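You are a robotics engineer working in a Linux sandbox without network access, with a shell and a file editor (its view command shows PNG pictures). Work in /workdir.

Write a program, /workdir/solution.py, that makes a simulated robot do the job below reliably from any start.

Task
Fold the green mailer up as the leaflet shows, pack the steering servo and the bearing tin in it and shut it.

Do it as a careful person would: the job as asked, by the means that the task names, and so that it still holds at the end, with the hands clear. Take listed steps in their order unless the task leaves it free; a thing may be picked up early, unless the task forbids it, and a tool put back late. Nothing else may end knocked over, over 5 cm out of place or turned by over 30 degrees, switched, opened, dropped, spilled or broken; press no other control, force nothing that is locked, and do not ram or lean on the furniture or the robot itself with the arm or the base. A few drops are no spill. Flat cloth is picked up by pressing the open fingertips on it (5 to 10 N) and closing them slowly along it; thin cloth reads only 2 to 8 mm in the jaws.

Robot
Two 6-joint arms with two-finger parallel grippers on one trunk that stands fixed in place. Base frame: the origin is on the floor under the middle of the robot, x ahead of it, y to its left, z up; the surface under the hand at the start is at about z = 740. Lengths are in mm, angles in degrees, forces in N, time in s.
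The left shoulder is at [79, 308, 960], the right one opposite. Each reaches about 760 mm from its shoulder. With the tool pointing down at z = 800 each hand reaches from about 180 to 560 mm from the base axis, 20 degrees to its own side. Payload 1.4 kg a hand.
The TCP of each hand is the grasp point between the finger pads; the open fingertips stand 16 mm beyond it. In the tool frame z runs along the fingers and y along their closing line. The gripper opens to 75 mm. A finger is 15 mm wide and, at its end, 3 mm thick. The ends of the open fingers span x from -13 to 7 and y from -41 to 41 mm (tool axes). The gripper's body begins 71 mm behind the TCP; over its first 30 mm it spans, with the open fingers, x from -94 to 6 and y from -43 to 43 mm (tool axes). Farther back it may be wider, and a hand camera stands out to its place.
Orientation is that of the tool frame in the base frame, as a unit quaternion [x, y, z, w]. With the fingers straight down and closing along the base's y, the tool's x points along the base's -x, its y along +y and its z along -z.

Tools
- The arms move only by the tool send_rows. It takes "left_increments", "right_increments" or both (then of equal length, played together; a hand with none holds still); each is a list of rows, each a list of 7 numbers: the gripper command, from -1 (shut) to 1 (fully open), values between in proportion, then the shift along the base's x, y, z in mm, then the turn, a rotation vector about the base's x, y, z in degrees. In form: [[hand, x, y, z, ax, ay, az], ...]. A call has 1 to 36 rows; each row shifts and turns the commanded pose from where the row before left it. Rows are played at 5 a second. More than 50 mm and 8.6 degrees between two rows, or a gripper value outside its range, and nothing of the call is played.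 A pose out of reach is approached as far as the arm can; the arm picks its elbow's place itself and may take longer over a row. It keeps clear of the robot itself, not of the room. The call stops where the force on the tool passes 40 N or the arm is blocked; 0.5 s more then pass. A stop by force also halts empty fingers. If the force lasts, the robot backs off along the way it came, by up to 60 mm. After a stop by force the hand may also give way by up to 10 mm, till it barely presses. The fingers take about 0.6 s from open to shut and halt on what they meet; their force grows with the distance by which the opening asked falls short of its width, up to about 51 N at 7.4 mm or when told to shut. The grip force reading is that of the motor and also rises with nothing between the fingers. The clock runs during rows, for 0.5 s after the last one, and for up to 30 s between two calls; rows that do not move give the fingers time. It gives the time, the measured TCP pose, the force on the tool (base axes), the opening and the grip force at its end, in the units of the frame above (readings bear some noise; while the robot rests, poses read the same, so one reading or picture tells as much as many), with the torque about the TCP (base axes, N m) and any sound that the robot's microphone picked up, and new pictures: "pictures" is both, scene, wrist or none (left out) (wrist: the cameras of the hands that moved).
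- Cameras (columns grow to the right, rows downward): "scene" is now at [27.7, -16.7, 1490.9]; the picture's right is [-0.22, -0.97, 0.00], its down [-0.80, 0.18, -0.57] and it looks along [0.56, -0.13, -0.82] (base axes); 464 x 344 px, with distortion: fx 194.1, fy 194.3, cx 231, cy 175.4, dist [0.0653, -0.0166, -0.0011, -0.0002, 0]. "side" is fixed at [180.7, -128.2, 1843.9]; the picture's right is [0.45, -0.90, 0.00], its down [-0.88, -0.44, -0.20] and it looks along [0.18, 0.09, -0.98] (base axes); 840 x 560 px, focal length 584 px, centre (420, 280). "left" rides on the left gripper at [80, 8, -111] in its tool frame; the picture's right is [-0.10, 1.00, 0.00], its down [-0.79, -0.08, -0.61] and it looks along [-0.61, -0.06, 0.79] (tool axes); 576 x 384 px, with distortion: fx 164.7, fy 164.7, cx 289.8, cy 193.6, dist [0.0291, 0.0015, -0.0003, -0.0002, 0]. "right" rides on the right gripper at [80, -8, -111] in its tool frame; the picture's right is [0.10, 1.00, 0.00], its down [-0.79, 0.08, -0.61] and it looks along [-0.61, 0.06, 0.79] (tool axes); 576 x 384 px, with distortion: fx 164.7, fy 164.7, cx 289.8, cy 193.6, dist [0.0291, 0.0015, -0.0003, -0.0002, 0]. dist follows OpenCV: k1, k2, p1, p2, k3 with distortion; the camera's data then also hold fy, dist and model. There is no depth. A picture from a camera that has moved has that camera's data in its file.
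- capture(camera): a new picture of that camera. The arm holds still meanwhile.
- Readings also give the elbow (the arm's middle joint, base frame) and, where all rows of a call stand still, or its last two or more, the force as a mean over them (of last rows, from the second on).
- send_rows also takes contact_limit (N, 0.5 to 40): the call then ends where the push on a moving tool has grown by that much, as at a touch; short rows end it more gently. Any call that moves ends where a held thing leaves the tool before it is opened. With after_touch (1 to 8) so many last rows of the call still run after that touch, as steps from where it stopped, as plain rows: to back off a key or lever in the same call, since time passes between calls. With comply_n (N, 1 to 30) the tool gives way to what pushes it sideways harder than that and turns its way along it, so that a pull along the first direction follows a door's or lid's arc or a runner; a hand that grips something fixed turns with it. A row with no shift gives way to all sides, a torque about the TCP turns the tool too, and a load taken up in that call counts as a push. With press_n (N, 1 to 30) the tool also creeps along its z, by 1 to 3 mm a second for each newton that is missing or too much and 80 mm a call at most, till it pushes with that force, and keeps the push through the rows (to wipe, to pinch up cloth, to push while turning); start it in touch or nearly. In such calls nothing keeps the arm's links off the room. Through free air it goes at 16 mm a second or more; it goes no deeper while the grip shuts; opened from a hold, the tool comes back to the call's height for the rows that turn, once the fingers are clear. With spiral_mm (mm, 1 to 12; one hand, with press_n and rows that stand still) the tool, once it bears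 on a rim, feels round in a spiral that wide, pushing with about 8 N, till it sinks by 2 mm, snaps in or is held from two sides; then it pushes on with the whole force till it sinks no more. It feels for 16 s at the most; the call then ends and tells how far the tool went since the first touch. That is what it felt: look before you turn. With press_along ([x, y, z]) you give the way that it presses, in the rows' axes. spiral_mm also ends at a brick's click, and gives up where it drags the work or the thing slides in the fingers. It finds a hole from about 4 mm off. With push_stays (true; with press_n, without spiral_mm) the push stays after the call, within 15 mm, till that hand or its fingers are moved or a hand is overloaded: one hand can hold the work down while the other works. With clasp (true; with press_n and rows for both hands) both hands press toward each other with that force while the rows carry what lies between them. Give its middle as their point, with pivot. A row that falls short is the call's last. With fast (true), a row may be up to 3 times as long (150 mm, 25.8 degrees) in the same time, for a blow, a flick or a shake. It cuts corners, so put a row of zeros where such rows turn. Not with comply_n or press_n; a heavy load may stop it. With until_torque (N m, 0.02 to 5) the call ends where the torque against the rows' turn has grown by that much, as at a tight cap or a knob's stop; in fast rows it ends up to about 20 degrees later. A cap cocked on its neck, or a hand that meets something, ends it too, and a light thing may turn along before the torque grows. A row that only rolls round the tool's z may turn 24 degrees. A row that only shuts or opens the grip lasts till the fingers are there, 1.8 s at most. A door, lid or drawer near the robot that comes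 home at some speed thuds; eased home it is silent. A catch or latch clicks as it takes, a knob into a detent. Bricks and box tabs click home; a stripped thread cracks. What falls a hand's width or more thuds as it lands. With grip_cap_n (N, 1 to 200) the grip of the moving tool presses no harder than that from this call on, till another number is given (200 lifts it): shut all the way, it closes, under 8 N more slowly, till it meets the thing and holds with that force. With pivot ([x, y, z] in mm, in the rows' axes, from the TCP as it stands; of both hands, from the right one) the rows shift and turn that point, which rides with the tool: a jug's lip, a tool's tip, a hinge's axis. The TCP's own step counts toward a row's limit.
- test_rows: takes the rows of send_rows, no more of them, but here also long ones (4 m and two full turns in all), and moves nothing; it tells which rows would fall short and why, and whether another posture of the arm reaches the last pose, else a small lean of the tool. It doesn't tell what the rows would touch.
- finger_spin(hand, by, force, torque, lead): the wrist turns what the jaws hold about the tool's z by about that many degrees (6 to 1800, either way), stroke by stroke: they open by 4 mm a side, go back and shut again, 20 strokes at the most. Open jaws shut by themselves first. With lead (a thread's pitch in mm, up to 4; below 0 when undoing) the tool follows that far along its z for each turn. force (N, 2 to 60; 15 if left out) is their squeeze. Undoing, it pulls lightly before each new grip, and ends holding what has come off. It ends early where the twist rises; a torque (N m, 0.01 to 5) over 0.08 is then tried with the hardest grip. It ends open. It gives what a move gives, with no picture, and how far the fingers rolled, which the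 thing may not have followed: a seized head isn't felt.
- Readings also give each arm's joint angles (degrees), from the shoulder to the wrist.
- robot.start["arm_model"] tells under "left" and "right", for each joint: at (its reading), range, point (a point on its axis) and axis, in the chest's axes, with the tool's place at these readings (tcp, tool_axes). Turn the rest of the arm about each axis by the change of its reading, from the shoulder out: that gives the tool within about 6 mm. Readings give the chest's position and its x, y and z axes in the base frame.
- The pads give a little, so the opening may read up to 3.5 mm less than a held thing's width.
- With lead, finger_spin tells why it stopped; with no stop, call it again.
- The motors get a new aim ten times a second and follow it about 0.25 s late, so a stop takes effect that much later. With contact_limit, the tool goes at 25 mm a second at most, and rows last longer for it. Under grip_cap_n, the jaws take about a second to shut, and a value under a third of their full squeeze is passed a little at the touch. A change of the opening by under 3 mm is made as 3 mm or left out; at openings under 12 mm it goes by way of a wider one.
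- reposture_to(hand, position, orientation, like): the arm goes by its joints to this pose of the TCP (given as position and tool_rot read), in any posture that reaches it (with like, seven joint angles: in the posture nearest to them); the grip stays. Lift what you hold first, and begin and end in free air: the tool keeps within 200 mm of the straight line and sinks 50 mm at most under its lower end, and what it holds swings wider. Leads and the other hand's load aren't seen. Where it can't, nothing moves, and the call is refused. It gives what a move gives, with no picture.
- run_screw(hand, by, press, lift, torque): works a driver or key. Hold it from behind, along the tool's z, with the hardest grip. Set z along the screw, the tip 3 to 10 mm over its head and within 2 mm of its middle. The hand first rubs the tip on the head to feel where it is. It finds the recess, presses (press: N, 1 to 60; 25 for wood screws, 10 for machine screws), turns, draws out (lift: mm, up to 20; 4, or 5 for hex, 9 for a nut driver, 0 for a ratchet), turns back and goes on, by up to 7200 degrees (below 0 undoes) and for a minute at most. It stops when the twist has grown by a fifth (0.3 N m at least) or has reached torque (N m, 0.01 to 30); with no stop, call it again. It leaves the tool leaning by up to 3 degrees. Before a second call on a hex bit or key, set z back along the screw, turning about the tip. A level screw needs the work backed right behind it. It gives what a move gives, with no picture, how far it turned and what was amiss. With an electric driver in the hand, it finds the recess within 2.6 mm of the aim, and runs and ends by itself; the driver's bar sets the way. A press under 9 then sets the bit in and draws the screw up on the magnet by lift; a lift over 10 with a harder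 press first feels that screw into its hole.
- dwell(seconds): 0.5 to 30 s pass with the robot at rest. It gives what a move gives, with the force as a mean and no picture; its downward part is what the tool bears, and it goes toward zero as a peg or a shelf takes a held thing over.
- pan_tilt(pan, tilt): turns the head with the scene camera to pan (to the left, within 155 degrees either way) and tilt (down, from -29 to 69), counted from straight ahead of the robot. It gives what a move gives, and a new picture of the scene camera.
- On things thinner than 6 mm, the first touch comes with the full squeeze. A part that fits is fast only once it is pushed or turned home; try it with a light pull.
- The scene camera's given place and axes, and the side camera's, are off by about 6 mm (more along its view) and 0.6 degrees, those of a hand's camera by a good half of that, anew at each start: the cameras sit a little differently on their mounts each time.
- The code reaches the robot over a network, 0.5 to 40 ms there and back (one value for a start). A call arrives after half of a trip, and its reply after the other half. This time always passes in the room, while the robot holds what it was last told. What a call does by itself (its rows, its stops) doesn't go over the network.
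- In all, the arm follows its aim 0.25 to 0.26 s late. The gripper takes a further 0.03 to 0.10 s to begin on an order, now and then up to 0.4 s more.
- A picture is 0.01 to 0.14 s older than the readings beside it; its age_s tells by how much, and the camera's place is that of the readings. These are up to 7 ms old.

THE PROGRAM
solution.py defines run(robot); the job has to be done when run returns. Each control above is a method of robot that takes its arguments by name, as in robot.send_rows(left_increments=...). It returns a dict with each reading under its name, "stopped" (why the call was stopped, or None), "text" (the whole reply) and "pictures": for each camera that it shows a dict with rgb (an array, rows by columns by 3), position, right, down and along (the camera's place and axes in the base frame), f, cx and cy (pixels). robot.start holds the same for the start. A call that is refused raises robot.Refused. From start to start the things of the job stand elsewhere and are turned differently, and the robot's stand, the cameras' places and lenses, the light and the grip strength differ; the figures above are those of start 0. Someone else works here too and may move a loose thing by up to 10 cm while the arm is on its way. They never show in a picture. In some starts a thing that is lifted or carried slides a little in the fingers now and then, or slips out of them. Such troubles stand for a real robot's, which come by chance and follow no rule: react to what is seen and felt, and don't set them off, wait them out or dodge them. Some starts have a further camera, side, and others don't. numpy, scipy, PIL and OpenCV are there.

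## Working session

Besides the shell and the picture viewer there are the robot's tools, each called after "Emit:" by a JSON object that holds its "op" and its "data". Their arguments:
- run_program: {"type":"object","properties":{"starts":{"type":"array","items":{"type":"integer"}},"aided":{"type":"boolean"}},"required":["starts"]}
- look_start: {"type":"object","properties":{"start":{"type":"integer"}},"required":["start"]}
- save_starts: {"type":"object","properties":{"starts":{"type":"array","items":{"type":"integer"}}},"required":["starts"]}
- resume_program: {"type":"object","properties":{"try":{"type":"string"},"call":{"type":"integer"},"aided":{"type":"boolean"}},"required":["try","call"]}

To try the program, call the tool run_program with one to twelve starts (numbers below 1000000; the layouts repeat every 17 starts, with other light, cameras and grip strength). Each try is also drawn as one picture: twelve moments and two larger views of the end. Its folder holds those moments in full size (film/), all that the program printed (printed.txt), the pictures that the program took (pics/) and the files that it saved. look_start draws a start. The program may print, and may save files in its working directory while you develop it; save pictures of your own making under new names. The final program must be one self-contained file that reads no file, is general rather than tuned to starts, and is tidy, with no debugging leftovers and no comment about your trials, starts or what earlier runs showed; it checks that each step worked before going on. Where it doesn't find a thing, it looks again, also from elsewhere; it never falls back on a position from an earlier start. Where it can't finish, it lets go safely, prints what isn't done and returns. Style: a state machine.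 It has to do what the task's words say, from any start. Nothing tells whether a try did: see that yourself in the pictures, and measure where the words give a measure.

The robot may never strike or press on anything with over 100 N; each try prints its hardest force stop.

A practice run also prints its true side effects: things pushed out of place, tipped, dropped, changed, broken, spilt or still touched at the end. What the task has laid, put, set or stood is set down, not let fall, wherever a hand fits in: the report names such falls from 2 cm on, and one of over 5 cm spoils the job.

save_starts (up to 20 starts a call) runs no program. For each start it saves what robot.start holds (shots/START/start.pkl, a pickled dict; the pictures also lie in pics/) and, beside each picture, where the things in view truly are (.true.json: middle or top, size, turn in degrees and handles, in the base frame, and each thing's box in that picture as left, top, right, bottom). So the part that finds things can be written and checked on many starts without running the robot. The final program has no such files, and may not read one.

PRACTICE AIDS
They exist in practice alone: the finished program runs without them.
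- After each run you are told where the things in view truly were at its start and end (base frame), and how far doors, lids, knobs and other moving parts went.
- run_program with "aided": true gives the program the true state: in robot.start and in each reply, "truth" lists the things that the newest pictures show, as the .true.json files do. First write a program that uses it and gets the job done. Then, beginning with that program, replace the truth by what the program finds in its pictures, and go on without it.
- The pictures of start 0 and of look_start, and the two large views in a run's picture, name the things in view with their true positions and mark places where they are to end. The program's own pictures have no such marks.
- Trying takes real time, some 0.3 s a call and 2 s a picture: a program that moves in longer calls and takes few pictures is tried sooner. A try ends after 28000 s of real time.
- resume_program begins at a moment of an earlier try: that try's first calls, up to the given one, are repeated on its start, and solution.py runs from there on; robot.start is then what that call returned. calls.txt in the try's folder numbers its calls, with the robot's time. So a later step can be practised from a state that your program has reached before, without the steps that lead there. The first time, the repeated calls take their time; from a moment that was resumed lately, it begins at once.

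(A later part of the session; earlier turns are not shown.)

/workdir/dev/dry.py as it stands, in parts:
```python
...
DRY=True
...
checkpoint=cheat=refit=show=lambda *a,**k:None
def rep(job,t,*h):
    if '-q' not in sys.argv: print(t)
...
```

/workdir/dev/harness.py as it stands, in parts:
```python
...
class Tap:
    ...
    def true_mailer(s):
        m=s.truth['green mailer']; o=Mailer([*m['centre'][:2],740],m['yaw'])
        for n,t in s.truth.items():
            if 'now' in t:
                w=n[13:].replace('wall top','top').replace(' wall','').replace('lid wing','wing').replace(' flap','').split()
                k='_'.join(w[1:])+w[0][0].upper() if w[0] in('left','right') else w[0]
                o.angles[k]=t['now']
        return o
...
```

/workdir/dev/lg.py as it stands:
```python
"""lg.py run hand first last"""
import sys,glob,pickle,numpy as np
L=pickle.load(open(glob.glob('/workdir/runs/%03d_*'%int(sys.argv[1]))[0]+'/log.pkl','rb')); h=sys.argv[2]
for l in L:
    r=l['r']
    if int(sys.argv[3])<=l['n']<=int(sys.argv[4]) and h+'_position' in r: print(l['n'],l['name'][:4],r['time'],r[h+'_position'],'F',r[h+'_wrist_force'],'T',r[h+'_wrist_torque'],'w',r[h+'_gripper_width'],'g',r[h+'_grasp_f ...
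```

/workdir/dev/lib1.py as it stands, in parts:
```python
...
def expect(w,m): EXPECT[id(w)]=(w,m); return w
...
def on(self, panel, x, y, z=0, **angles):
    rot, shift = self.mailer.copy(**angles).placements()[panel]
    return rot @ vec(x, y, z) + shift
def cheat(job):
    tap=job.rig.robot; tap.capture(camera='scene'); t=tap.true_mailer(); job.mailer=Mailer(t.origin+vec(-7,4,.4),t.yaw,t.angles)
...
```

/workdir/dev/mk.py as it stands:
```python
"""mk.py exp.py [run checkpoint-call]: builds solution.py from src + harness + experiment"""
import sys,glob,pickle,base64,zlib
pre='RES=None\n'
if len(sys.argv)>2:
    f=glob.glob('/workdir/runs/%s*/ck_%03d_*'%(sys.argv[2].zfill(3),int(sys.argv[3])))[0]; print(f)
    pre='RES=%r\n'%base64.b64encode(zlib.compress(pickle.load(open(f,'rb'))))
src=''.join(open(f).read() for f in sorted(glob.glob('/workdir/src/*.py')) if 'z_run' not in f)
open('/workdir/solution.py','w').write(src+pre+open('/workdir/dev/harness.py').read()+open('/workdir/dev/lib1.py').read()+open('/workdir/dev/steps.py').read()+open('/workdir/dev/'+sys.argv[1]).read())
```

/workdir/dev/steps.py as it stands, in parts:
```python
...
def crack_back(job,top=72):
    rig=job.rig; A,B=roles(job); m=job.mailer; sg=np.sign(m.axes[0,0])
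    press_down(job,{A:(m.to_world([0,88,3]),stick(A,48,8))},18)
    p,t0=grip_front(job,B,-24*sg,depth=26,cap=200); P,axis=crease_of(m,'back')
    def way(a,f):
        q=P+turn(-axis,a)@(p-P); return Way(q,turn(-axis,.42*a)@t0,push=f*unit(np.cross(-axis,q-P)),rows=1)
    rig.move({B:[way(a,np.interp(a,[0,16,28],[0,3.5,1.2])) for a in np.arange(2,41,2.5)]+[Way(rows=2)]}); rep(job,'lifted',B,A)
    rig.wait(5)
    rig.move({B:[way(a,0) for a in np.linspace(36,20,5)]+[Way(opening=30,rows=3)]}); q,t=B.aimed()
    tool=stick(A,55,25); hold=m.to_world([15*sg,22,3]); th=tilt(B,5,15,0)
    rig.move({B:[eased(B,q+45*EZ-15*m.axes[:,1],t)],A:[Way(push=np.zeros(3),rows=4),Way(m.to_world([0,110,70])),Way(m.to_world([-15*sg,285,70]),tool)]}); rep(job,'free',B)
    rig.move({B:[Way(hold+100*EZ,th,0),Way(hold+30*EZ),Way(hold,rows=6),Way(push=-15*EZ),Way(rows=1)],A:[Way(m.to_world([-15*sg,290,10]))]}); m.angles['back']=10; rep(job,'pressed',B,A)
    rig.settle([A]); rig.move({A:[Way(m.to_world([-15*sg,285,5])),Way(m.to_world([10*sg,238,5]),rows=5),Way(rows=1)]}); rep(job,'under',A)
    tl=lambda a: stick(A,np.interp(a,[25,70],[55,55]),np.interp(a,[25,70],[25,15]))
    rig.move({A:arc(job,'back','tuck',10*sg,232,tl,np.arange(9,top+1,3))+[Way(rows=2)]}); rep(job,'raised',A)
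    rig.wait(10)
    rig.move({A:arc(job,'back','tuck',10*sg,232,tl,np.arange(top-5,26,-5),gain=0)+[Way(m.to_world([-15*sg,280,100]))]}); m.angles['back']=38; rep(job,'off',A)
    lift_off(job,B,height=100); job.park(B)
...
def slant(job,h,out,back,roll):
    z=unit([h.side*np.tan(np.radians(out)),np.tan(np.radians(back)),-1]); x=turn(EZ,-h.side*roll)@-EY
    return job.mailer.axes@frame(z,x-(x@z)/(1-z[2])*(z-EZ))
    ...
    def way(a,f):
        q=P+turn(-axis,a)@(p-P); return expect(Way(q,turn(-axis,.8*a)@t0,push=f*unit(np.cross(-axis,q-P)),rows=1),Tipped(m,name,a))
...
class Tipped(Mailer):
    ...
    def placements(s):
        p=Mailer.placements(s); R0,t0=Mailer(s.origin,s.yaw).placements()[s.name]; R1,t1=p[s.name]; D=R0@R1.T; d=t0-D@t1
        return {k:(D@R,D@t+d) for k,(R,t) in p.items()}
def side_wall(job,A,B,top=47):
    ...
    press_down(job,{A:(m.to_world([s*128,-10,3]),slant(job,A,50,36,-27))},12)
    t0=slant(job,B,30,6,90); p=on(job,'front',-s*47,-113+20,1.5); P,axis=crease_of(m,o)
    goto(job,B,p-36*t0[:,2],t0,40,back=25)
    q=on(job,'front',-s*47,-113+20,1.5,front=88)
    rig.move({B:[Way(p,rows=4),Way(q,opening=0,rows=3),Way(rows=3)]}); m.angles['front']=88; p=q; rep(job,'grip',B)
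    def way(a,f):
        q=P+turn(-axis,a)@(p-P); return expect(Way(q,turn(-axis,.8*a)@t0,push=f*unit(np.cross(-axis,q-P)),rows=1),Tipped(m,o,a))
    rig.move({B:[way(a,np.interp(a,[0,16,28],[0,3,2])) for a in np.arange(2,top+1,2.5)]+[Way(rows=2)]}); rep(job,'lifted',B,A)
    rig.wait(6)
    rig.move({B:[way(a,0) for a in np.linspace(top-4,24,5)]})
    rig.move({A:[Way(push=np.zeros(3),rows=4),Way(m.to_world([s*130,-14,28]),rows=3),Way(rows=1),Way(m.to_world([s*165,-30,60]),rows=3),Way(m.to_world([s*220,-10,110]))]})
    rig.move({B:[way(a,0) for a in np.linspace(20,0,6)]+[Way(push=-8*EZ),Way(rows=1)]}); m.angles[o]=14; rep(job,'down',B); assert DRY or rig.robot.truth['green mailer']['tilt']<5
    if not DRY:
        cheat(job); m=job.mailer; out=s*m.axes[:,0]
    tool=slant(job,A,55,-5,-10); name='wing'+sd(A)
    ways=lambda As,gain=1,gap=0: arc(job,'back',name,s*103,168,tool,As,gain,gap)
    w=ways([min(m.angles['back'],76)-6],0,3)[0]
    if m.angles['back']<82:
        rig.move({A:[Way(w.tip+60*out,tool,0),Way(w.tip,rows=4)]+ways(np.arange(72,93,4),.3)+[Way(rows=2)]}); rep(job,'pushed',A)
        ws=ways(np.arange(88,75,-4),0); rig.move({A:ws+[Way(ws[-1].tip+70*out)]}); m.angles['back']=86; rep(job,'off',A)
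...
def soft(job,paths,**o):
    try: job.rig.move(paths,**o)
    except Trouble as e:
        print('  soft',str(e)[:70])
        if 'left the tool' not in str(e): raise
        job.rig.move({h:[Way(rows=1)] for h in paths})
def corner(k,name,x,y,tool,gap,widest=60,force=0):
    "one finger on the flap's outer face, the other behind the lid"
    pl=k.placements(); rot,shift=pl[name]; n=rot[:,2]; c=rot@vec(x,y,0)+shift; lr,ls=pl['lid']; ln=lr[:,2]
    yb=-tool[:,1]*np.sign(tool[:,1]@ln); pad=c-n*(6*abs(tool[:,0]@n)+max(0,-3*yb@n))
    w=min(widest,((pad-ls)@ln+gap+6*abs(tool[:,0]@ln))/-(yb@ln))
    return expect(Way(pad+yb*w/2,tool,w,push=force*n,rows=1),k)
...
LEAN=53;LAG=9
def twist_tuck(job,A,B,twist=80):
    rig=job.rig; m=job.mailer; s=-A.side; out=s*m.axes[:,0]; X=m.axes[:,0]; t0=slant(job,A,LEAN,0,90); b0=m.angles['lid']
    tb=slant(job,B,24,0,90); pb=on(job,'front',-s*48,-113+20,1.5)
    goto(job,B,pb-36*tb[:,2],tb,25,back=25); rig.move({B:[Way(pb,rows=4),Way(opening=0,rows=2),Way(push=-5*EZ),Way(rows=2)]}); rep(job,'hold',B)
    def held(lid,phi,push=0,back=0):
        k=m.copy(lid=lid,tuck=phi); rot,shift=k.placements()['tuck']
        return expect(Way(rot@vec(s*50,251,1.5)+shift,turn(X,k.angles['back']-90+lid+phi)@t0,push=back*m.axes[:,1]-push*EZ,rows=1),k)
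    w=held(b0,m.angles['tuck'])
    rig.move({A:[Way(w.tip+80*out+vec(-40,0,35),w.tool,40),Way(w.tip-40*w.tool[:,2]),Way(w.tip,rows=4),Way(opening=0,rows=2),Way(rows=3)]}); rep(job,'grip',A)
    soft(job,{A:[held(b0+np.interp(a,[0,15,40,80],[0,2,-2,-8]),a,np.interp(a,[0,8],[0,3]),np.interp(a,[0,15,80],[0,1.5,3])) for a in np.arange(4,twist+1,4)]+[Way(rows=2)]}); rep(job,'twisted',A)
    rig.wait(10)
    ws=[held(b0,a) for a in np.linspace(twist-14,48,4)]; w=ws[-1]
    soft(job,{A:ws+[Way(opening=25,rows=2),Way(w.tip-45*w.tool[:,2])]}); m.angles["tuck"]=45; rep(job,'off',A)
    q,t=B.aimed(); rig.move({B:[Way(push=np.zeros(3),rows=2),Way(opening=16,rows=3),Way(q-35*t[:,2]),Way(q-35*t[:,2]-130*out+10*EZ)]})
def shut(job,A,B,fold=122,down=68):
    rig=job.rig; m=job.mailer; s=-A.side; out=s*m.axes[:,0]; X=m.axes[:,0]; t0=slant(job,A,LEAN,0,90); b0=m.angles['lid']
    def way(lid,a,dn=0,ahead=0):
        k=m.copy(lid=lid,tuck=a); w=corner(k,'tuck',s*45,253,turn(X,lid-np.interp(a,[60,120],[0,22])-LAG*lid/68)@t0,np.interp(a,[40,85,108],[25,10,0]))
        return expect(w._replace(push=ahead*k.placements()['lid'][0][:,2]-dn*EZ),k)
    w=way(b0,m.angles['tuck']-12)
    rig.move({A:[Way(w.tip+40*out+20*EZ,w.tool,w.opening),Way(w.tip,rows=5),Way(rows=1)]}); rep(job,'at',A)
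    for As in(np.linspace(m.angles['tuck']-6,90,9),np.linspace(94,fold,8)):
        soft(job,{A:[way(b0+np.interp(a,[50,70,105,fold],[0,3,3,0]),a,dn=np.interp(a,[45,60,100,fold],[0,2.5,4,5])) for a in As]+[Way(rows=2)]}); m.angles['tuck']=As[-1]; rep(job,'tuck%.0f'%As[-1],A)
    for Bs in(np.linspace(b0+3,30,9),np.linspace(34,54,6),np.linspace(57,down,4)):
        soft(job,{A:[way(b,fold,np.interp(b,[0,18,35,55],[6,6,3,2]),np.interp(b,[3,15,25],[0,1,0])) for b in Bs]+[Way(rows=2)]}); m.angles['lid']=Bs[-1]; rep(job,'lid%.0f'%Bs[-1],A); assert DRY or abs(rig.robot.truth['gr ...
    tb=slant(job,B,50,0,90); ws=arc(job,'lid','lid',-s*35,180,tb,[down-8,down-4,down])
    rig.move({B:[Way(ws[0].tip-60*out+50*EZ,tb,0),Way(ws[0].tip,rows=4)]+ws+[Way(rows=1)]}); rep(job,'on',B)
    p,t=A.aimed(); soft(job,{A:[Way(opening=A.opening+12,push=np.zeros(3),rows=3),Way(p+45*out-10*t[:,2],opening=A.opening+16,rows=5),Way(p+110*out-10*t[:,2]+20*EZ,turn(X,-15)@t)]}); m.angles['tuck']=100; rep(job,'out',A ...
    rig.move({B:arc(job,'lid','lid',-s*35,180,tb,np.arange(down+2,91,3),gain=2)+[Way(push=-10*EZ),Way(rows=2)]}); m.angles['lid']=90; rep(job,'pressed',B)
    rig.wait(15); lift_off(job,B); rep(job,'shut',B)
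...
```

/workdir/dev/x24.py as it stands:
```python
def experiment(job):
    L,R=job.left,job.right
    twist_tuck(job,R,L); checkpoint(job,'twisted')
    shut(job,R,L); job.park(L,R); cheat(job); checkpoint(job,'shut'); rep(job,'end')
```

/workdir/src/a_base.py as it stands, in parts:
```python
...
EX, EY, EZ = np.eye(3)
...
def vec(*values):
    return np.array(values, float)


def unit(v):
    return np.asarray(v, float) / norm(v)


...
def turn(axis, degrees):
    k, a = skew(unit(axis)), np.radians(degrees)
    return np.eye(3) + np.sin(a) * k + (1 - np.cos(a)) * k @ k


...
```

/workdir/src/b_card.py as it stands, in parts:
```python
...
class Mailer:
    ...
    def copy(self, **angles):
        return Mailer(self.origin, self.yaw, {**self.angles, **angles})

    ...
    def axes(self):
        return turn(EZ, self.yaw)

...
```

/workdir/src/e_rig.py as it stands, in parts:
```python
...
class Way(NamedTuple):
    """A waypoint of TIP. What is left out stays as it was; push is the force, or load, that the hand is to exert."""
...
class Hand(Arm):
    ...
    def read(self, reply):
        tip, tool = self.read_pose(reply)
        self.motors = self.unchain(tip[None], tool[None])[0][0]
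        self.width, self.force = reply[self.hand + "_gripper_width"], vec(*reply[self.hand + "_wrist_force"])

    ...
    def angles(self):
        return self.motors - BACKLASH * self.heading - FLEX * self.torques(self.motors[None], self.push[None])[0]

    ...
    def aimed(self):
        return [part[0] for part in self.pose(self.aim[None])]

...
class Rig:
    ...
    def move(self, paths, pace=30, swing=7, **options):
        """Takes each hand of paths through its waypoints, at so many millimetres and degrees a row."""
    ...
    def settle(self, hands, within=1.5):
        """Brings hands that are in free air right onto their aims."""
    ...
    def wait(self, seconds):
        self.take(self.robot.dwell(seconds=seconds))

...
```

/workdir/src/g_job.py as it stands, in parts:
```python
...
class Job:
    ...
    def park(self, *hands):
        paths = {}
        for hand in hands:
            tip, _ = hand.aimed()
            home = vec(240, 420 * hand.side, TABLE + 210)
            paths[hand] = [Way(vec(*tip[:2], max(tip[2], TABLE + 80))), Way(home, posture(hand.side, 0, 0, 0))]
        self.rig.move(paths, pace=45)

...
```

Emit:
{"op": "resume_program", "data": {"try": "048_start15", "call": 459, "aided": true}}

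```text
start 15: the program ran to its end; ended at 888 s after 21 calls; force stops 0; side effects: px mailer lid is still touched; picture: runs/049_start15/film.png
truly, at the start (base frame, mm): green mailer middle [364.0, -44.0, 741.0], turned -73.0 degrees; steering servo middle [481.0, 223.0, 750.0], turned -75.0 degrees; green mailer inside top [367.0, -43.0, 743.0], turned -73.0 degrees; bearing tin middle [467.0, -410.0, 748.0], turned -74.0 degrees; green mailer left outer wall middle [328.0, 71.0, 741.0], turned to -0.0 degrees (shut 90.0, open 0.0); green mailer left wall top middle [318.0, 102.0, 741.0], turned to 0.0 degrees (shut 90.0, open 0.0); green mailer left inner wall middle [308.0, 133.0, 741.0], turned to 0.0 degrees (shut 90.0, open 0.0); green mailer left back ear middle [409.0, 86.0, 741.0], turned to 0.0 degrees (shut 90.0, open 0.0); green mailer left front ear middle [252.0, 37.0, 741.0], turned to -0.0 degrees (shut 90.0, open 0.0); green mailer back wall middle [443.0, -19.0, 741.0], turned to -0.0 degrees (shut 90.0, open 0.0); green mailer front wall middle [284.0, -69.0, 741.0], turned to 0.0 degrees (shut 90.0, open 0.0); green mailer left lid wing middle [492.0, 102.0, 741.0], turned to 0.0 degrees (shut 90.0, open 0.0); green mailer lid middle [521.0, 5.0, 741.0], turned to -0.0 degrees (shut 90.0, open 0.0); green mailer right outer wall middle [400.0, -159.0, 741.0], turned to -0.0 degrees (shut 90.0, open 0.0); green mailer right back ear middle [475.0, -126.0, 741.0], turned to 0.0 degrees (shut 90.0, open 0.0); green mailer right front ear middle [318.0, -175.0, 741.0], turned to -0.0 degrees (shut 90.0, open 0.0)
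truly, at the end (base frame, mm): green mailer middle [347.0, -3.0, 741.0], turned -115.0 degrees; steering servo middle [361.0, 20.0, 753.0], turned 157.0 degrees; green mailer inside top [351.0, -5.0, 743.0], turned -115.0 degrees; bearing tin middle [344.0, -33.0, 751.0], turned -96.0 degrees; green mailer right lid wing middle [332.0, -86.0, 848.0], turned to 85.4 degrees (shut 90.0, open 0.0); green mailer lid middle [386.0, -21.0, 852.0], turned to 9.6 degrees (shut 90.0, open 0.0); green mailer right wall top middle [310.0, -83.0, 801.0], turned to 79.7 degrees (shut 90.0, open 0.0); green mailer tuck flap middle [357.0, -8.0, 918.0], turned to 45.5 degrees (shut 90.0, open 0.0); green mailer back wall middle [396.0, -26.0, 771.0], turned to 91.3 degrees (shut 90.0, open 0.0); green mailer right back ear middle [337.0, -95.0, 769.0], turned to 89.5 degrees (shut 90.0, open 0.0); green mailer right inner wall middle [312.0, -79.0, 773.0], turned to 99.5 degrees (shut 90.0, open 0.0); green mailer right outer wall middle [309.0, -86.0, 771.0], turned to 89.6 degrees (shut 90.0, open 0.0); green mailer left wall top middle [384.0, 76.0, 801.0], turned to 80.8 degrees (shut 90.0, open 0.0); green mailer left outer wall middle [386.0, 79.0, 771.0], turned to 89.6 degrees (shut 90.0, open 0.0); green mailer left inner wall middle [383.0, 73.0, 773.0], turned to 98.5 degrees (shut 90.0, open 0.0); green mailer left lid wing middle [401.0, 61.0, 848.0], turned to 87.8 degrees (shut 90.0, open 0.0)
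truly, parts that move: green mailer left outer wall turns from 90 (shut) to 0 (open) degrees: -0 at the start, -0 to 89.6 on the way, 89.6 at the end; green mailer left wall top turns from 90 (shut) to 0 (open) degrees: 0 at the start, 0 to 80.8 on the way, 80.8 at the end; green mailer left inner wall turns from 90 (shut) to 0 (open) degrees: 0 at the start, 0 to 98.5 on the way, 98.5 at the end; green mailer left back ear turns from 90 (shut) to 0 (open) degrees: 0 at the start, 0 to 0 on the way, 0 at the end; green mailer left front ear turns from 90 (shut) to 0 (open) degrees: -0 at the start, -0 to 89.5 on the way, 89.5 at the end; green mailer back wall turns from 90 (shut) to 0 (open) degrees: -0 at the start, -0 to 91.3 on the way, 91.3 at the end; green mailer front wall turns from 90 (shut) to 0 (open) degrees: 0 at the start, 0 to 89.8 on the way, 89.8 at the end; green mailer left lid wing turns from 90 (shut) to 0 (open) degrees: 0 at the start, 0 to 88 on the way, 87.8 at the end
464 hold  L(-48,-55,41) e(-0,-0,0) r(0,0,0) F(0,2,9) w3 | Louter=90 Ltop=81 Linner=98 Lbackear=90 Lfrontear=90 back=90 front=90 Llidwing=88 lid=2 Router=90 Rbackear=90 Rfrontear=90 Rinner=100 Rtop=80 Rlidwing=86 M(398,-11,741) -91 t0
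466 grip  R(50,49,201) e(0,0,3) r(0,0,-0) F(3,1,4) w2 |  M(398,-11,741) -91 t0
468 twisted  R(50,30,174) e(-0,-1,0) r(0,0,1) F(2,-1,5) w2 | back=87 lid=-3 tuck=80 M(398,-11,741) -91 t0
471 off  R(86,7,214) e(-0,4,10) r(2,1,-0) F(-2,3,-0) w25 | back=89 lid=1 tuck=39 M(399,-11,742) -91 t0
474 at  R(46,56,202) e(1,2,3) r(1,0,-0) F(-0,0,2) w41 |  M(399,-11,741) -91 t0
476 tuck90  R(46,30,165) e(1,-1,0) r(-1,0,-0) F(1,-4,2) w47 | back=91 lid=20 tuck=53 M(399,-11,741) -91 t0
478 tuck122  R(52,32,127) e(7,-4,-14) r(-1,-2,-0) F(1,-6,0) w38 | lid=10 tuck=46 M(377,-11,741) -100 t0
480 lid30  R(55,-7,109) e(10,-8,-14) r(-3,-2,-1) F(-1,4,-1) w41 |  M(347,-3,741) -115 t0
Traceback (most recent call last):
  File "solution.py", line 734, in run
    experiment(job)
    ~~~~~~~~~~^^^^^
  File "solution.py", line 1098, in experiment
    shut(job,R,L); job.park(L,R); cheat(job); checkpoint(job,'shut'); rep(job,'end')
    ~~~~^^^^^^^^^
  File "solution.py", line 1074, in shut
    soft(job,{A:[way(b,fold,np.interp(b,[0,18,35,55],[6,6,3,2]),np.interp(b,[3,15,25],[0,1,0])) for b in Bs]+[Way(rows=2)]}); m.angles['lid']=Bs[-1]; rep(job,'lid%.0f'%Bs[-1],A); assert DRY or abs(rig.robot.truth['green mailer']['yaw']-m.yaw)<8
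                                                                                                                                                                                          ^^^^^^^^^^^^^^^^^^^^^^^^^^^^^^^^^^^^^^^^^^^^^^^^^^^^^^^^^^
AssertionError
```

```bash
cd /workdir && python3 - <<'E'
s=open('/workdir/dev/steps.py').read()
s=s.replace("Way(rot@vec(s*50,251,1.5)+shift,turn(X,k","Way(rot@vec(s*38,250,1.5)+shift,turn(X,k")
a=s.index("    rig.wait(10)\n    ws=[held(b0,a) for a in np.linspace(twist-14"); b=s.index("    q,t=B.aimed(); rig.move({B:[Way(push=np.zeros(3),rows=2),Way(opening=16")
s=s[:a]+'''    tool=A.aimed()[1]; low=tool[:,1]*-np.sign(tool[2,1])
    def pressed(lid,phi,w,down,back):
        k=m.copy(lid=lid,tuck=phi); rot,shift=k.placements()['tuck']; n=rot[:,2]
        return expect(Way(rot@vec(s*38,250,0)+shift-n*6*abs(tool[:,0]@n)+low*w/2,tool,w,push=back*m.axes[:,1]-down*EZ,rows=1),k)
    soft(job,{A:[pressed(b0-8+i*.5,twist+i*1.5,6+3*i,4,3-.2*i) for i in range(1,9)]+[Way(rows=2)]}); rep(job,'opened',A)
    soft(job,{A:[pressed(b0-3,a,30,np.interp(a,[90,top],[4.5,6]),np.interp(a,[90,top],[1.4,3])) for a in np.linspace(twist+15,top,9)]+[Way(rows=2)]}); rep(job,'pressed',A)
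    rig.wait(10)
    ws=[pressed(b0,a,np.interp(a,[60,100],[45,30]),0,0) for a in np.linspace(top-10,58,7)]; w=ws[-1]
    soft(job,{A:ws+[Way(w.tip-50*w.tool[:,2])]}); m.angles["tuck"]=66; rep(job,'off',A)
'''+s[b:]
s=s.replace("def twist_tuck(job,A,B,twist=80):","def twist_tuck(job,A,B,twist=78,top=128):")
s=s.replace("np.linspace(m.angles['tuck']-6,90,9),np.linspace(94,fold,8)","np.linspace(m.angles['tuck']-8,94,9),np.linspace(98,fold,7)")
s=s.replace("way(b0+np.interp(a,[50,70,105,fold],[0,3,3,0]),a,dn=np.interp(a,[45,60,100,fold],[0,2.5,4,5]))","way(b0+np.interp(a,[62,72,100,fold],[0,5,6,3]),a,dn=np.interp(a,[60,72,100,fold],[0,2,3.5,4]))")
s=s.replace("np.linspace(b0+3,30,9)","np.linspace(b0+6,30,8)")
s=s.replace("rep(job,'tuck%.0f'%As[-1],A)","rep(job,'tuck%.0f'%As[-1],A); assert DRY or rig.robot.true_mailer().angles['tuck']>As[-1]-20")
open('/workdir/dev/steps.py','w').write(s)
E
python3 dev/mk.py x24.py 48 459 && python3 dev/dry.py
```

```text
/workdir/runs/048_start15/ck_459_packed.pkl
   twist_tuck:1053 n10 L.front 5@5
hold
   twist_tuck:1058 n27 L.front 5@0; R.tuck 0@23
grip
   twist_tuck>soft:1025 n21 L.front 5@0; L.wingL 8@3; R.tuck 0@0
twisted
   twist_tuck>soft:1025 n10 L.front 5@0; R.tuck 1@0; pair 42@7
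opened
  soft the right hand can't reach [413. -45. 876.]
TROUBLE the right hand can't reach [413. -45. 876.] [('experiment', 1103), ('twist_tuck', 1065), ('soft', 1025)]
```

```bash
cd /workdir && python3 - <<'E'
s=open('/workdir/dev/steps.py').read()
s=s.replace("    tool=A.aimed()[1]; low=tool[:,1]*-np.sign(tool[2,1])\n    def pressed(lid,phi,w,down,back):\n","    def pressed(lid,phi,w,down,back):\n        tool=turn(X,np.interp(phi,[twist,top],[twist-8,48]))@t0; low=tool[:,1]*-np.sign(tool[2,1])\n")
open('/workdir/dev/steps.py','w').write(s)
E
python3 dev/mk.py x24.py 48 459 && python3 dev/dry.py
```

```text
/workdir/runs/048_start15/ck_459_packed.pkl
   twist_tuck:1053 n10 L.front 5@5
hold
   twist_tuck:1058 n27 L.front 5@0; R.tuck 0@23
grip
   twist_tuck>soft:1025 n21 L.front 5@0; L.wingL 8@3; R.tuck 0@0
twisted
   twist_tuck>soft:1025 n10 L.front 5@0; R.tuck 1@0; pair 43@7
opened
   twist_tuck>soft:1025 n11 L.front 5@0; R.tuck 8@0; pair 41@2
pressed
   twist_tuck>soft:1025 n9 L.front 5@0; L.tuck 6@3; R.J3 3@8; R.tuck 0@6; pair 37@0; R.J4 2@4
off
   twist_tuck:1069 n12 L.front 5@0
at
tuck94
   shut>soft:1025 n9 R.lid 5@3; R.wingR 7@3
tuck122
   shut>soft:1025 n10 R.lid 6@0
lid30
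   shut>soft:1025 n8 R.lid 7@0; R.tuck 8@5
lid54
   shut>soft:1025 n6 R.front 6@3; R.lid 8@0; R.tuck 8@3
lid68
   shut:1082 n13 R.front 6@0; R.lid 0@9; R.tuck 8@0; R.wingR 0@9
on
   shut>soft:1025 n11 R.front 5@1; R.topR 7@3
out
pressed
shut
end
```

```bash
cd /workdir && python3 - <<'E'
s=open('/workdir/dev/steps.py').read()
s=s.replace("    def pressed(lid,phi,w,down,back):\n        tool=turn(X,np.interp(phi,[twist,top],[twist-8,48]))@t0;","    def pressed(lid,phi,w,down,back):\n        tool=turn(X,np.interp(phi,[twist,top],[twist-8,48]) if down else 48)@t0;")
s=s.replace("tb=slant(job,B,24,0,90); pb=on(job,'front',-s*48,-113+20,1.5)","tb=slant(job,B,27,0,90); pb=on(job,'front',-s*53,-113+20,1.5)")
open('/workdir/dev/steps.py','w').write(s)
E
python3 dev/mk.py x24.py 48 459 && python3 dev/dry.py -q | head -6
```

```text
/workdir/runs/048_start15/ck_459_packed.pkl
   twist_tuck:1053 n10 L.front 4@5
   twist_tuck:1058 n27 L.front 4@0; R.tuck 0@23
   twist_tuck>soft:1025 n21 L.front 4@0; R.tuck 0@0
   twist_tuck>soft:1025 n10 L.front 4@0; R.tuck 1@0
   twist_tuck>soft:1025 n11 L.front 4@0; R.tuck 8@0
   twist_tuck>soft:1025 n9 L.front 4@0; L.tuck 6@3; R.tuck 3@6
```

Emit:
{"op": "resume_program", "data": {"try": "048_start15", "call": 459, "aided": true}}

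```text
start 15: the program ran to its end; ended at 889 s after 22 calls; force stops 0; side effects: px mailer flap is still touched; picture: runs/050_start15/film.png
truly, at the start (base frame, mm): green mailer middle [364.0, -44.0, 741.0], turned -73.0 degrees; steering servo middle [481.0, 223.0, 750.0], turned -75.0 degrees; green mailer inside top [367.0, -43.0, 743.0], turned -73.0 degrees; bearing tin middle [467.0, -410.0, 748.0], turned -74.0 degrees; green mailer left outer wall middle [328.0, 71.0, 741.0], turned to -0.0 degrees (shut 90.0, open 0.0); green mailer left wall top middle [318.0, 102.0, 741.0], turned to 0.0 degrees (shut 90.0, open 0.0); green mailer left inner wall middle [308.0, 133.0, 741.0], turned to 0.0 degrees (shut 90.0, open 0.0); green mailer left back ear middle [409.0, 86.0, 741.0], turned to 0.0 degrees (shut 90.0, open 0.0); green mailer left front ear middle [252.0, 37.0, 741.0], turned to -0.0 degrees (shut 90.0, open 0.0); green mailer back wall middle [443.0, -19.0, 741.0], turned to -0.0 degrees (shut 90.0, open 0.0); green mailer front wall middle [284.0, -69.0, 741.0], turned to 0.0 degrees (shut 90.0, open 0.0); green mailer left lid wing middle [492.0, 102.0, 741.0], turned to 0.0 degrees (shut 90.0, open 0.0); green mailer lid middle [521.0, 5.0, 741.0], turned to -0.0 degrees (shut 90.0, open 0.0); green mailer right outer wall middle [400.0, -159.0, 741.0], turned to -0.0 degrees (shut 90.0, open 0.0); green mailer right back ear middle [475.0, -126.0, 741.0], turned to 0.0 degrees (shut 90.0, open 0.0); green mailer right front ear middle [318.0, -175.0, 741.0], turned to -0.0 degrees (shut 90.0, open 0.0)
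truly, at the end (base frame, mm): green mailer middle [399.0, -11.0, 741.0], turned -91.0 degrees; steering servo middle [398.0, 15.0, 753.0], turned -179.0 degrees; green mailer inside top [403.0, -11.0, 743.0], turned -91.0 degrees; bearing tin middle [400.0, -39.0, 751.0], turned -75.0 degrees; green mailer tuck flap middle [381.0, -11.0, 904.0], turned to 41.7 degrees (shut 90.0, open 0.0); green mailer right lid wing middle [408.0, -92.0, 839.0], turned to 85.6 degrees (shut 90.0, open 0.0); green mailer lid middle [428.0, -11.0, 848.0], turned to 24.8 degrees (shut 90.0, open 0.0); green mailer right wall top middle [398.0, -99.0, 801.0], turned to 79.7 degrees (shut 90.0, open 0.0); green mailer left wall top middle [400.0, 77.0, 801.0], turned to 80.7 degrees (shut 90.0, open 0.0); green mailer right inner wall middle [398.0, -95.0, 773.0], turned to 99.5 degrees (shut 90.0, open 0.0); green mailer right back ear middle [427.0, -99.0, 769.0], turned to 89.5 degrees (shut 90.0, open 0.0); green mailer left lid wing middle [410.0, 69.0, 839.0], turned to 88.0 degrees (shut 90.0, open 0.0); green mailer right outer wall middle [398.0, -102.0, 771.0], turned to 89.6 degrees (shut 90.0, open 0.0); green mailer left outer wall middle [400.0, 80.0, 771.0], turned to 89.6 degrees (shut 90.0, open 0.0); green mailer left inner wall middle [400.0, 73.0, 773.0], turned to 98.5 degrees (shut 90.0, open 0.0); green mailer back wall middle [452.0, -12.0, 771.0], turned to 91.3 degrees (shut 90.0, open 0.0)
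truly, parts that move: green mailer left outer wall turns from 90 (shut) to 0 (open) degrees: -0 at the start, -0 to 89.6 on the way, 89.6 at the end; green mailer left wall top turns from 90 (shut) to 0 (open) degrees: 0 at the start, 0 to 80.7 on the way, 80.7 at the end; green mailer left inner wall turns from 90 (shut) to 0 (open) degrees: 0 at the start, 0 to 98.5 on the way, 98.5 at the end; green mailer left back ear turns from 90 (shut) to 0 (open) degrees: 0 at the start, 0 to 0 on the way, 0 at the end; green mailer left front ear turns from 90 (shut) to 0 (open) degrees: -0 at the start, -0 to 89.5 on the way, 89.5 at the end; green mailer back wall turns from 90 (shut) to 0 (open) degrees: -0 at the start, -0 to 91.3 on the way, 91.3 at the end; green mailer front wall turns from 90 (shut) to 0 (open) degrees: 0 at the start, 0 to 89.8 on the way, 89.8 at the end; green mailer left lid wing turns from 90 (shut) to 0 (open) degrees: 0 at the start, 0 to 88 on the way, 88 at the end
465 hold  L(-54,-55,40) e(-1,-0,-0) r(0,0,0) F(-1,2,10) w3 | Louter=90 Ltop=81 Linner=98 Lbackear=90 Lfrontear=90 back=90 front=90 Llidwing=88 lid=2 Router=90 Rbackear=90 Rfrontear=90 Rinner=100 Rtop=80 Rlidwing=86 M(399,-11,741) -91 t0
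467 grip  R(38,49,200) e(0,1,3) r(1,0,-0) F(3,-0,5) w2 |  M(399,-11,741) -91 t0
469 twisted  R(38,31,176) e(-0,-2,0) r(0,0,1) F(2,-1,5) w2 | back=88 lid=-2 tuck=76 M(399,-11,741) -91 t0
471 opened  R(43,20,155) e(5,2,-1) r(-0,-0,-1) F(-1,3,1) w30 | back=91 lid=11 tuck=52 M(399,-11,741) -91 t0
473 pressed  R(43,23,145) e(4,8,6) r(2,0,-2) F(-1,-1,1) w30 | lid=14 tuck=37 M(399,-11,741) -91 t0
476 off  R(77,-10,197) e(-1,5,10) r(2,1,-1) F(-2,1,-1) w45 | lid=4 M(399,-11,742) -91 t0
479 at  R(45,48,195) e(0,1,4) r(1,0,-0) F(1,1,2) w45 |  M(399,-11,741) -91 t0
481 tuck94  R(45,26,161) e(-0,1,1) r(0,1,-0) F(0,-4,2) w45 | lid=25 tuck=42 M(399,-11,741) -91 t0
Traceback (most recent call last):
  File "solution.py", line 734, in run
    experiment(job)
    ~~~~~~~~~~^^^^^
  File "solution.py", line 1104, in experiment
    shut(job,R,L); job.park(L,R); cheat(job); checkpoint(job,'shut'); rep(job,'end')
    ~~~~^^^^^^^^^
  File "solution.py", line 1078, in shut
    soft(job,{A:[way(b0+np.interp(a,[62,72,100,fold],[0,5,6,3]),a,dn=np.interp(a,[60,72,100,fold],[0,2,3.5,4])) for a in As]+[Way(rows=2)]}); m.angles['tuck']=As[-1]; rep(job,'tuck%.0f'%As[-1],A); assert DRY or rig.robot.true_mailer().angles['tuck']>As[-1]-20
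                                                                                                                                                                                                            ^^^^^^^^^^^^^^^^^^^^^^^^^^^^^^^^^^^^^^^^^^^^^^^^^^^^^^^
AssertionError
```

```bash
cd /workdir && python3 dev/sheet.py 50 right 469,471,473,479,481 140 0 440 220 1.3 3 && python3 dev/lg.py 50 right 466 481
```

```text
466 send 856.6 [444.0, -51.1, 962.7] F [-0.3, -2.8, 5.1] T [-0.21, 0.23, 0.4] w 2.1 g 57.3 {} 
468 send 861.4 [399.2, -56.6, 951.7] F [-1.2, -2.1, 5.3] T [0.02, 0.22, 0.58] w 1.9 g 56.9 {} 
470 send 864.0 [389.4, -59.6, 930.8] F [3.3, 0.9, 0.8] T [0.03, -0.05, 0.02] w 30.1 g 1.4 {} 
472 send 866.7 [400.5, -59.4, 920.4] F [-0.6, 0.8, 0.8] T [0.0, -0.09, -0.01] w 30.1 g 1.8 {} 
474 dwel 877.3 [401.1, -59.4, 919.7] F [-0.1, 1.6, 0.7] T [0.0, -0.11, -0.04] w 30.1 g 1.2 {} 
475 send 879.7 [367.5, -93.9, 975.8] F [1.4, 1.6, -0.9] T [0.07, -0.04, -0.03] w 45.0 g 0.1 {} 
477 send 883.0 [363.3, -95.0, 969.3] F [3.1, 2.3, -0.6] T [0.04, -0.05, -0.06] w 45.0 g 0.0 {} 
478 send 886.2 [442.0, -58.9, 957.7] F [0.6, -0.9, 2.2] T [0.05, 0.0, 0.05] w 45.0 g 0.1 {} 
480 send 889.0 [422.9, -60.8, 919.8] F [-4.2, -0.1, 2.1] T [-0.01, -0.02, -0.04] w 44.8 g 0.1 {} 
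```

View /workdir/tmp/a.png

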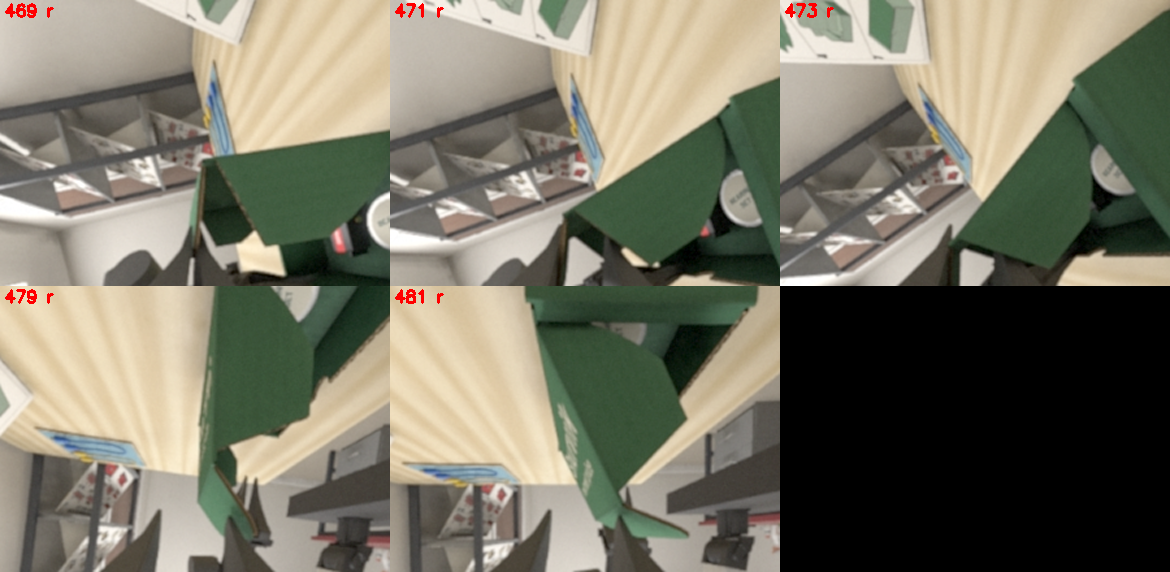

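```bash
cd /workdir
python3 - <<'E'
s=open('/workdir/dev/steps.py').read()
a=s.index("    def pressed(lid,phi,w,down,back):"); b=s.index("    q,t=B.aimed(); rig.move({B:[Way(push=np.zeros(3),rows=2),Way(opening=16")
s=s[:a]+'''    rig.wait(6)
    ws=[held(b0,a) for a in np.linspace(twist-14,42,4)]; w=ws[-1]
    soft(job,{A:ws+[Way(opening=25,rows=2),Way(w.tip-55*w.tool[:,2])]}); m.angles["tuck"]=38; rep(job,'off',A)
'''+s[b:]
s=s.replace("Way(rot@vec(s*38,250,1.5)+shift,turn(X,k","Way(rot@vec(s*48,250,1.5)+shift,turn(X,k")
a=s.index("def shut("); b=s.index("    for Bs in(np.linspace(b0+6,30,8)")
s=s[:a]+'''def fork_tuck(job,A,fold=122):
    rig=job.rig; m=job.mailer; s=-A.side; X=m.axes[:,0]; t0=slant(job,A,LEAN,0,90); b0=m.angles['lid']; a0=m.angles['tuck']
    def way(lid,a,force=0,slack=1.5):
        k=m.copy(lid=lid,tuck=a); rot,shift=k.placements()['tuck']; n=rot[:,2]; lag=np.interp(a,[40,90,122],[62,66,80])
        tool=turn(X,k.angles['back']-90+lid+a-lag)@t0; ahead=tool[:,1]*np.sign(tool[:,1]@rot[:,1]); w=20*np.sin(np.radians(lag))+3*np.cos(np.radians(lag))+slack
        return expect(Way(rot@vec(s*42,250.5,0)+shift-n*6*abs(tool[:,0]@n)+ahead*w/2,tool,w,push=force*unit(.15*m.axes[:,1]-EZ),rows=1),k)
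    w=way(b0,a0,0,9); up=unit(np.cross(X,w.tool[:,1])); up*=np.sign(up[2])
    rig.move({A:[Way(w.tip+35*up,w.tool,w.opening),Way(w.tip+8*up,rows=4),Way(rows=1)]}); rig.settle([A]); rep(job,'at',A)
    for As in(np.linspace(a0,74,9),np.linspace(78,fold,11)):
        soft(job,{A:[way(b0+np.interp(a,[a0,a0+8,100],[2,6,5]),a,np.interp(a,[a0,a0+10,100,fold],[1,2.5,4.5,6])) for a in As]+[Way(rows=2)]}); m.angles.update(tuck=As[-1],lid=b0+5); rep(job,'tuck%.0f'%As[-1],A); assert DRY or rig.robot.true_mailer().angles['tuck']>As[-1]-25
def shut(job,A,B,fold=122,down=68):
    rig=job.rig; m=job.mailer; s=-A.side; out=s*m.axes[:,0]; X=m.axes[:,0]; t0=slant(job,A,LEAN,0,90); b0=m.angles['lid']
    def way(lid,a,dn=0,ahead=0):
        k=m.copy(lid=lid,tuck=a); w=corner(k,'tuck',s*45,253,turn(X,lid-22-LAG*lid/68)@t0,0)
        return expect(w._replace(push=ahead*k.placements()['lid'][0][:,2]-dn*EZ),k)
    w=way(b0,fold); up=unit(np.cross(X,w.tool[:,1])); up*=np.sign(up[2])
    rig.move({A:[Way(w.tip+70*out+45*up,w.tool,w.opening+24),Way(w.tip+10*out+36*up),Way(w.tip,rows=4),Way(rows=1)]}); rig.settle([A])
    soft(job,{A:[Way(opening=w.opening,rows=4),Way(push=-3*EZ,rows=2)]}); rep(job,'V',A)
    p,t=B.aimed(); n=m.placements()['tuck'][0][:,2]
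    rig.move({B:[Way(push=np.zeros(3),rows=2),Way(p-18*n,rows=3),Way(p-40*n-110*out,turn(X,-30)@t)]}); rep(job,'handed',A)
'''+s[b:]
open('/workdir/dev/steps.py','w').write(s)
E
cat > dev/x24.py <<'E'
def experiment(job):
    L,R=job.left,job.right
    twist_tuck(job,R,L); checkpoint(job,'twisted')
    fork_tuck(job,R); checkpoint(job,'forked')
    shut(job,L,R); job.park(L,R); cheat(job); checkpoint(job,'shut'); rep(job,'end')
E
python3 dev/mk.py x24.py 48 459 && python3 dev/dry.py
```

```text
/workdir/runs/048_start15/ck_459_packed.pkl
   twist_tuck:1053 n10 L.front 4@5
hold
   twist_tuck:1058 n27 L.front 4@0; R.tuck 7@23
grip
   twist_tuck>soft:1025 n21 L.front 4@0; R.tuck 7@0
twisted
   twist_tuck>soft:1025 n8 L.front 4@0; R.tuck 7@0
off
   twist_tuck:1063 n12 L.front 4@0
at
tuck74
tuck122
   shut>soft:1025 n6 L.lid 6@3
V
   shut:1083 n10 L.lid 6@0
handed
   shut>soft:1025 n10 L.lid 7@0
lid30
   shut>soft:1025 n8 L.lid 7@0; L.tuck 8@5
lid54
   shut>soft:1025 n6 L.front 6@3; L.tuck 7@3
lid68
   shut:1087 n11 L.front 6@0; L.lid 0@7; L.tuck 7@0; L.wingL 1@7
on
   shut>soft:1025 n11 L.front 5@1; L.topL 7@3
out
pressed
shut
end
```

Emit:
{"op": "resume_program", "data": {"try": "048_start15", "call": 459, "aided": true}}

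```text
start 15: the program ran to its end; ended at 887 s after 24 calls; force stops 0; side effects: none; picture: runs/051_start15/film.png
truly, at the start (base frame, mm): green mailer middle [364.0, -44.0, 741.0], turned -73.0 degrees; steering servo middle [481.0, 223.0, 750.0], turned -75.0 degrees; green mailer inside top [367.0, -43.0, 743.0], turned -73.0 degrees; bearing tin middle [467.0, -410.0, 748.0], turned -74.0 degrees; green mailer left outer wall middle [328.0, 71.0, 741.0], turned to -0.0 degrees (shut 90.0, open 0.0); green mailer left wall top middle [318.0, 102.0, 741.0], turned to 0.0 degrees (shut 90.0, open 0.0); green mailer left inner wall middle [308.0, 133.0, 741.0], turned to 0.0 degrees (shut 90.0, open 0.0); green mailer left back ear middle [409.0, 86.0, 741.0], turned to 0.0 degrees (shut 90.0, open 0.0); green mailer left front ear middle [252.0, 37.0, 741.0], turned to -0.0 degrees (shut 90.0, open 0.0); green mailer back wall middle [443.0, -19.0, 741.0], turned to -0.0 degrees (shut 90.0, open 0.0); green mailer front wall middle [284.0, -69.0, 741.0], turned to 0.0 degrees (shut 90.0, open 0.0); green mailer left lid wing middle [492.0, 102.0, 741.0], turned to 0.0 degrees (shut 90.0, open 0.0); green mailer lid middle [521.0, 5.0, 741.0], turned to -0.0 degrees (shut 90.0, open 0.0); green mailer right outer wall middle [400.0, -159.0, 741.0], turned to -0.0 degrees (shut 90.0, open 0.0); green mailer right back ear middle [475.0, -126.0, 741.0], turned to 0.0 degrees (shut 90.0, open 0.0); green mailer right front ear middle [318.0, -175.0, 741.0], turned to -0.0 degrees (shut 90.0, open 0.0)
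truly, at the end (base frame, mm): green mailer middle [404.0, -12.0, 741.0], turned -89.0 degrees; steering servo middle [402.0, 13.0, 753.0], turned -178.0 degrees; green mailer inside top [408.0, -12.0, 743.0], turned -89.0 degrees; bearing tin middle [405.0, -40.0, 751.0], turned -74.0 degrees; green mailer right wall top middle [406.0, -100.0, 801.0], turned to 79.7 degrees (shut 90.0, open 0.0); green mailer right lid wing middle [434.0, -93.0, 852.0], turned to 85.6 degrees (shut 90.0, open 0.0); green mailer right inner wall middle [406.0, -96.0, 773.0], turned to 99.5 degrees (shut 90.0, open 0.0); green mailer right outer wall middle [406.0, -103.0, 771.0], turned to 89.6 degrees (shut 90.0, open 0.0); green mailer right back ear middle [436.0, -99.0, 770.0], turned to 89.5 degrees (shut 90.0, open 0.0); green mailer front wall middle [350.0, -14.0, 771.0], turned to 89.6 degrees (shut 90.0, open 0.0); green mailer lid middle [454.0, -11.0, 853.0], turned to 4.0 degrees (shut 90.0, open 0.0); green mailer tuck flap middle [427.0, -12.0, 918.0], turned to 55.3 degrees (shut 90.0, open 0.0); green mailer back wall middle [458.0, -11.0, 771.0], turned to 90.3 degrees (shut 90.0, open 0.0); green mailer left wall top middle [402.0, 75.0, 801.0], turned to 80.7 degrees (shut 90.0, open 0.0); green mailer left front ear middle [372.0, 74.0, 770.0], turned to 89.5 degrees (shut 90.0, open 0.0); green mailer left outer wall middle [402.0, 79.0, 771.0], turned to 89.6 degrees (shut 90.0, open 0.0)
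truly, parts that move: green mailer left outer wall turns from 90 (shut) to 0 (open) degrees: -0 at the start, -0 to 89.6 on the way, 89.6 at the end; green mailer left wall top turns from 90 (shut) to 0 (open) degrees: 0 at the start, 0 to 80.7 on the way, 80.7 at the end; green mailer left inner wall turns from 90 (shut) to 0 (open) degrees: 0 at the start, 0 to 98.5 on the way, 98.5 at the end; green mailer left back ear turns from 90 (shut) to 0 (open) degrees: 0 at the start, 0 to 0 on the way, 0 at the end; green mailer left front ear turns from 90 (shut) to 0 (open) degrees: -0 at the start, -0 to 89.5 on the way, 89.5 at the end; green mailer back wall turns from 90 (shut) to 0 (open) degrees: -0 at the start, -0 to 90.3 on the way, 90.3 at the end; green mailer front wall turns from 90 (shut) to 0 (open) degrees: 0 at the start, 0 to 89.7 on the way, 89.6 at the end; green mailer left lid wing turns from 90 (shut) to 0 (open) degrees: 0 at the start, 0 to 88 on the way, 87.9 at the end
467 hold  L(-53,-54,42) e(0,1,1) r(0,-0,0) F(-1,2,12) w3 | Louter=90 Ltop=81 Linner=98 Lbackear=90 Lfrontear=90 back=90 front=90 Llidwing=88 lid=2 Router=90 Rbackear=90 Rfrontear=90 Rinner=100 Rtop=80 Rlidwing=86 M(400,-11,742) -91 t0
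469 grip  R(49,51,199) e(1,2,2) r(1,0,-0) F(2,-1,4) w2 |  M(400,-11,741) -91 t0
471 twisted  R(49,31,175) e(1,-1,0) r(0,0,0) F(1,-1,6) w2 | back=88 lid=-1 tuck=75 M(400,-11,741) -91 t0
474 off  R(91,4,219) e(-1,1,7) r(1,1,0) F(-3,2,-0) w25 | lid=2 tuck=36 M(400,-11,742) -91 t0
479 at  R(43,21,207) e(0,-0,1) r(0,0,-0) F(1,-5,-2) w28 |  M(400,-11,741) -91 t0
481 tuck74  R(43,-3,172) e(1,-1,1) r(-0,-0,0) F(1,2,4) w20 | lid=7 tuck=74 M(400,-11,741) -91 t0
483 tuck122  R(59,-14,99) e(17,-18,-41) r(-7,-5,-1) F(1,1,2) w20 | back=90 lid=4 tuck=55 M(404,-12,741) -89 t0
Traceback (most recent call last):
  File "solution.py", line 734, in run
    experiment(job)
    ~~~~~~~~~~^^^^^
  File "solution.py", line 1109, in experiment
    fork_tuck(job,R); checkpoint(job,'forked')
    ~~~~~~~~~^^^^^^^
  File "solution.py", line 1073, in fork_tuck
    soft(job,{A:[way(b0+np.interp(a,[a0,a0+8,100],[2,6,5]),a,np.interp(a,[a0,a0+10,100,fold],[1,2.5,4.5,6])) for a in As]+[Way(rows=2)]}); m.angles.update(tuck=As[-1],lid=b0+5); rep(job,'tuck%.0f'%As[-1],A); assert DRY or rig.robot.true_mailer().angles['tuck']>As[-1]-25
                                                                                                                                                                                                                       ^^^^^^^^^^^^^^^^^^^^^^^^^^^^^^^^^^^^^^^^^^^^^^^^^^^^^^^
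AssertionError
```

```bash
cd /workdir && ls runs/051_start15/*.pkl && python3 - <<'E'
s=open('/workdir/dev/steps.py').read()
s=s.replace("for As in(np.linspace(a0,74,9),np.linspace(78,fold,11)):","for As in(np.linspace(a0,74,9),(78,82,86),(90,94,98),(102,106),(110,114),(118,122)):")
s=s.replace("np.interp(a,[a0,a0+10,100,fold],[1,2.5,4.5,6])","np.interp(a,[a0,a0+10,74,100,fold],[1,2.5,3.4,3.8,4.6])")
s=s.replace("force*unit(.15*m.axes[:,1]-EZ)","force*unit(np.interp(a,[80,115],[.15,.3])*m.axes[:,1]-EZ)")
s=s.replace("w=20*np.sin(np.radians(lag))","w=23*np.sin(np.radians(lag))").replace("rot@vec(s*42,250.5,0)","rot@vec(s*42,247.5,0)")
open('/workdir/dev/steps.py','w').write(s)
E
cat > dev/x25.py <<'E'
def experiment(job):
    L,R=job.left,job.right
    fork_tuck(job,R); checkpoint(job,'forked')
    shut(job,L,R); job.park(L,R); cheat(job); checkpoint(job,'shut'); rep(job,'end')
E
N=$(ls runs/051_start15/ck_*twisted* | sed 's/.*ck_\([0-9]*\)_.*/\1/'); echo $N; python3 dev/mk.py x25.py 51 $N && python3 dev/dry.py -q
```

```text
runs/051_start15/ck_475_twisted.pkl
runs/051_start15/log.pkl
475
/workdir/runs/051_start15/ck_475_twisted.pkl
   shut>soft:1025 n6 L.lid 6@3
   shut:1083 n10 L.lid 6@0
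   shut>soft:1025 n10 L.lid 7@0
   shut>soft:1025 n8 L.lid 7@0; L.tuck 8@5
   shut>soft:1025 n6 L.front 6@3; L.tuck 7@3
   shut:1087 n11 L.front 6@0; L.lid 0@7; L.tuck 7@0; L.wingL 1@7
   shut>soft:1025 n11 L.front 5@1; L.topL 7@3
```

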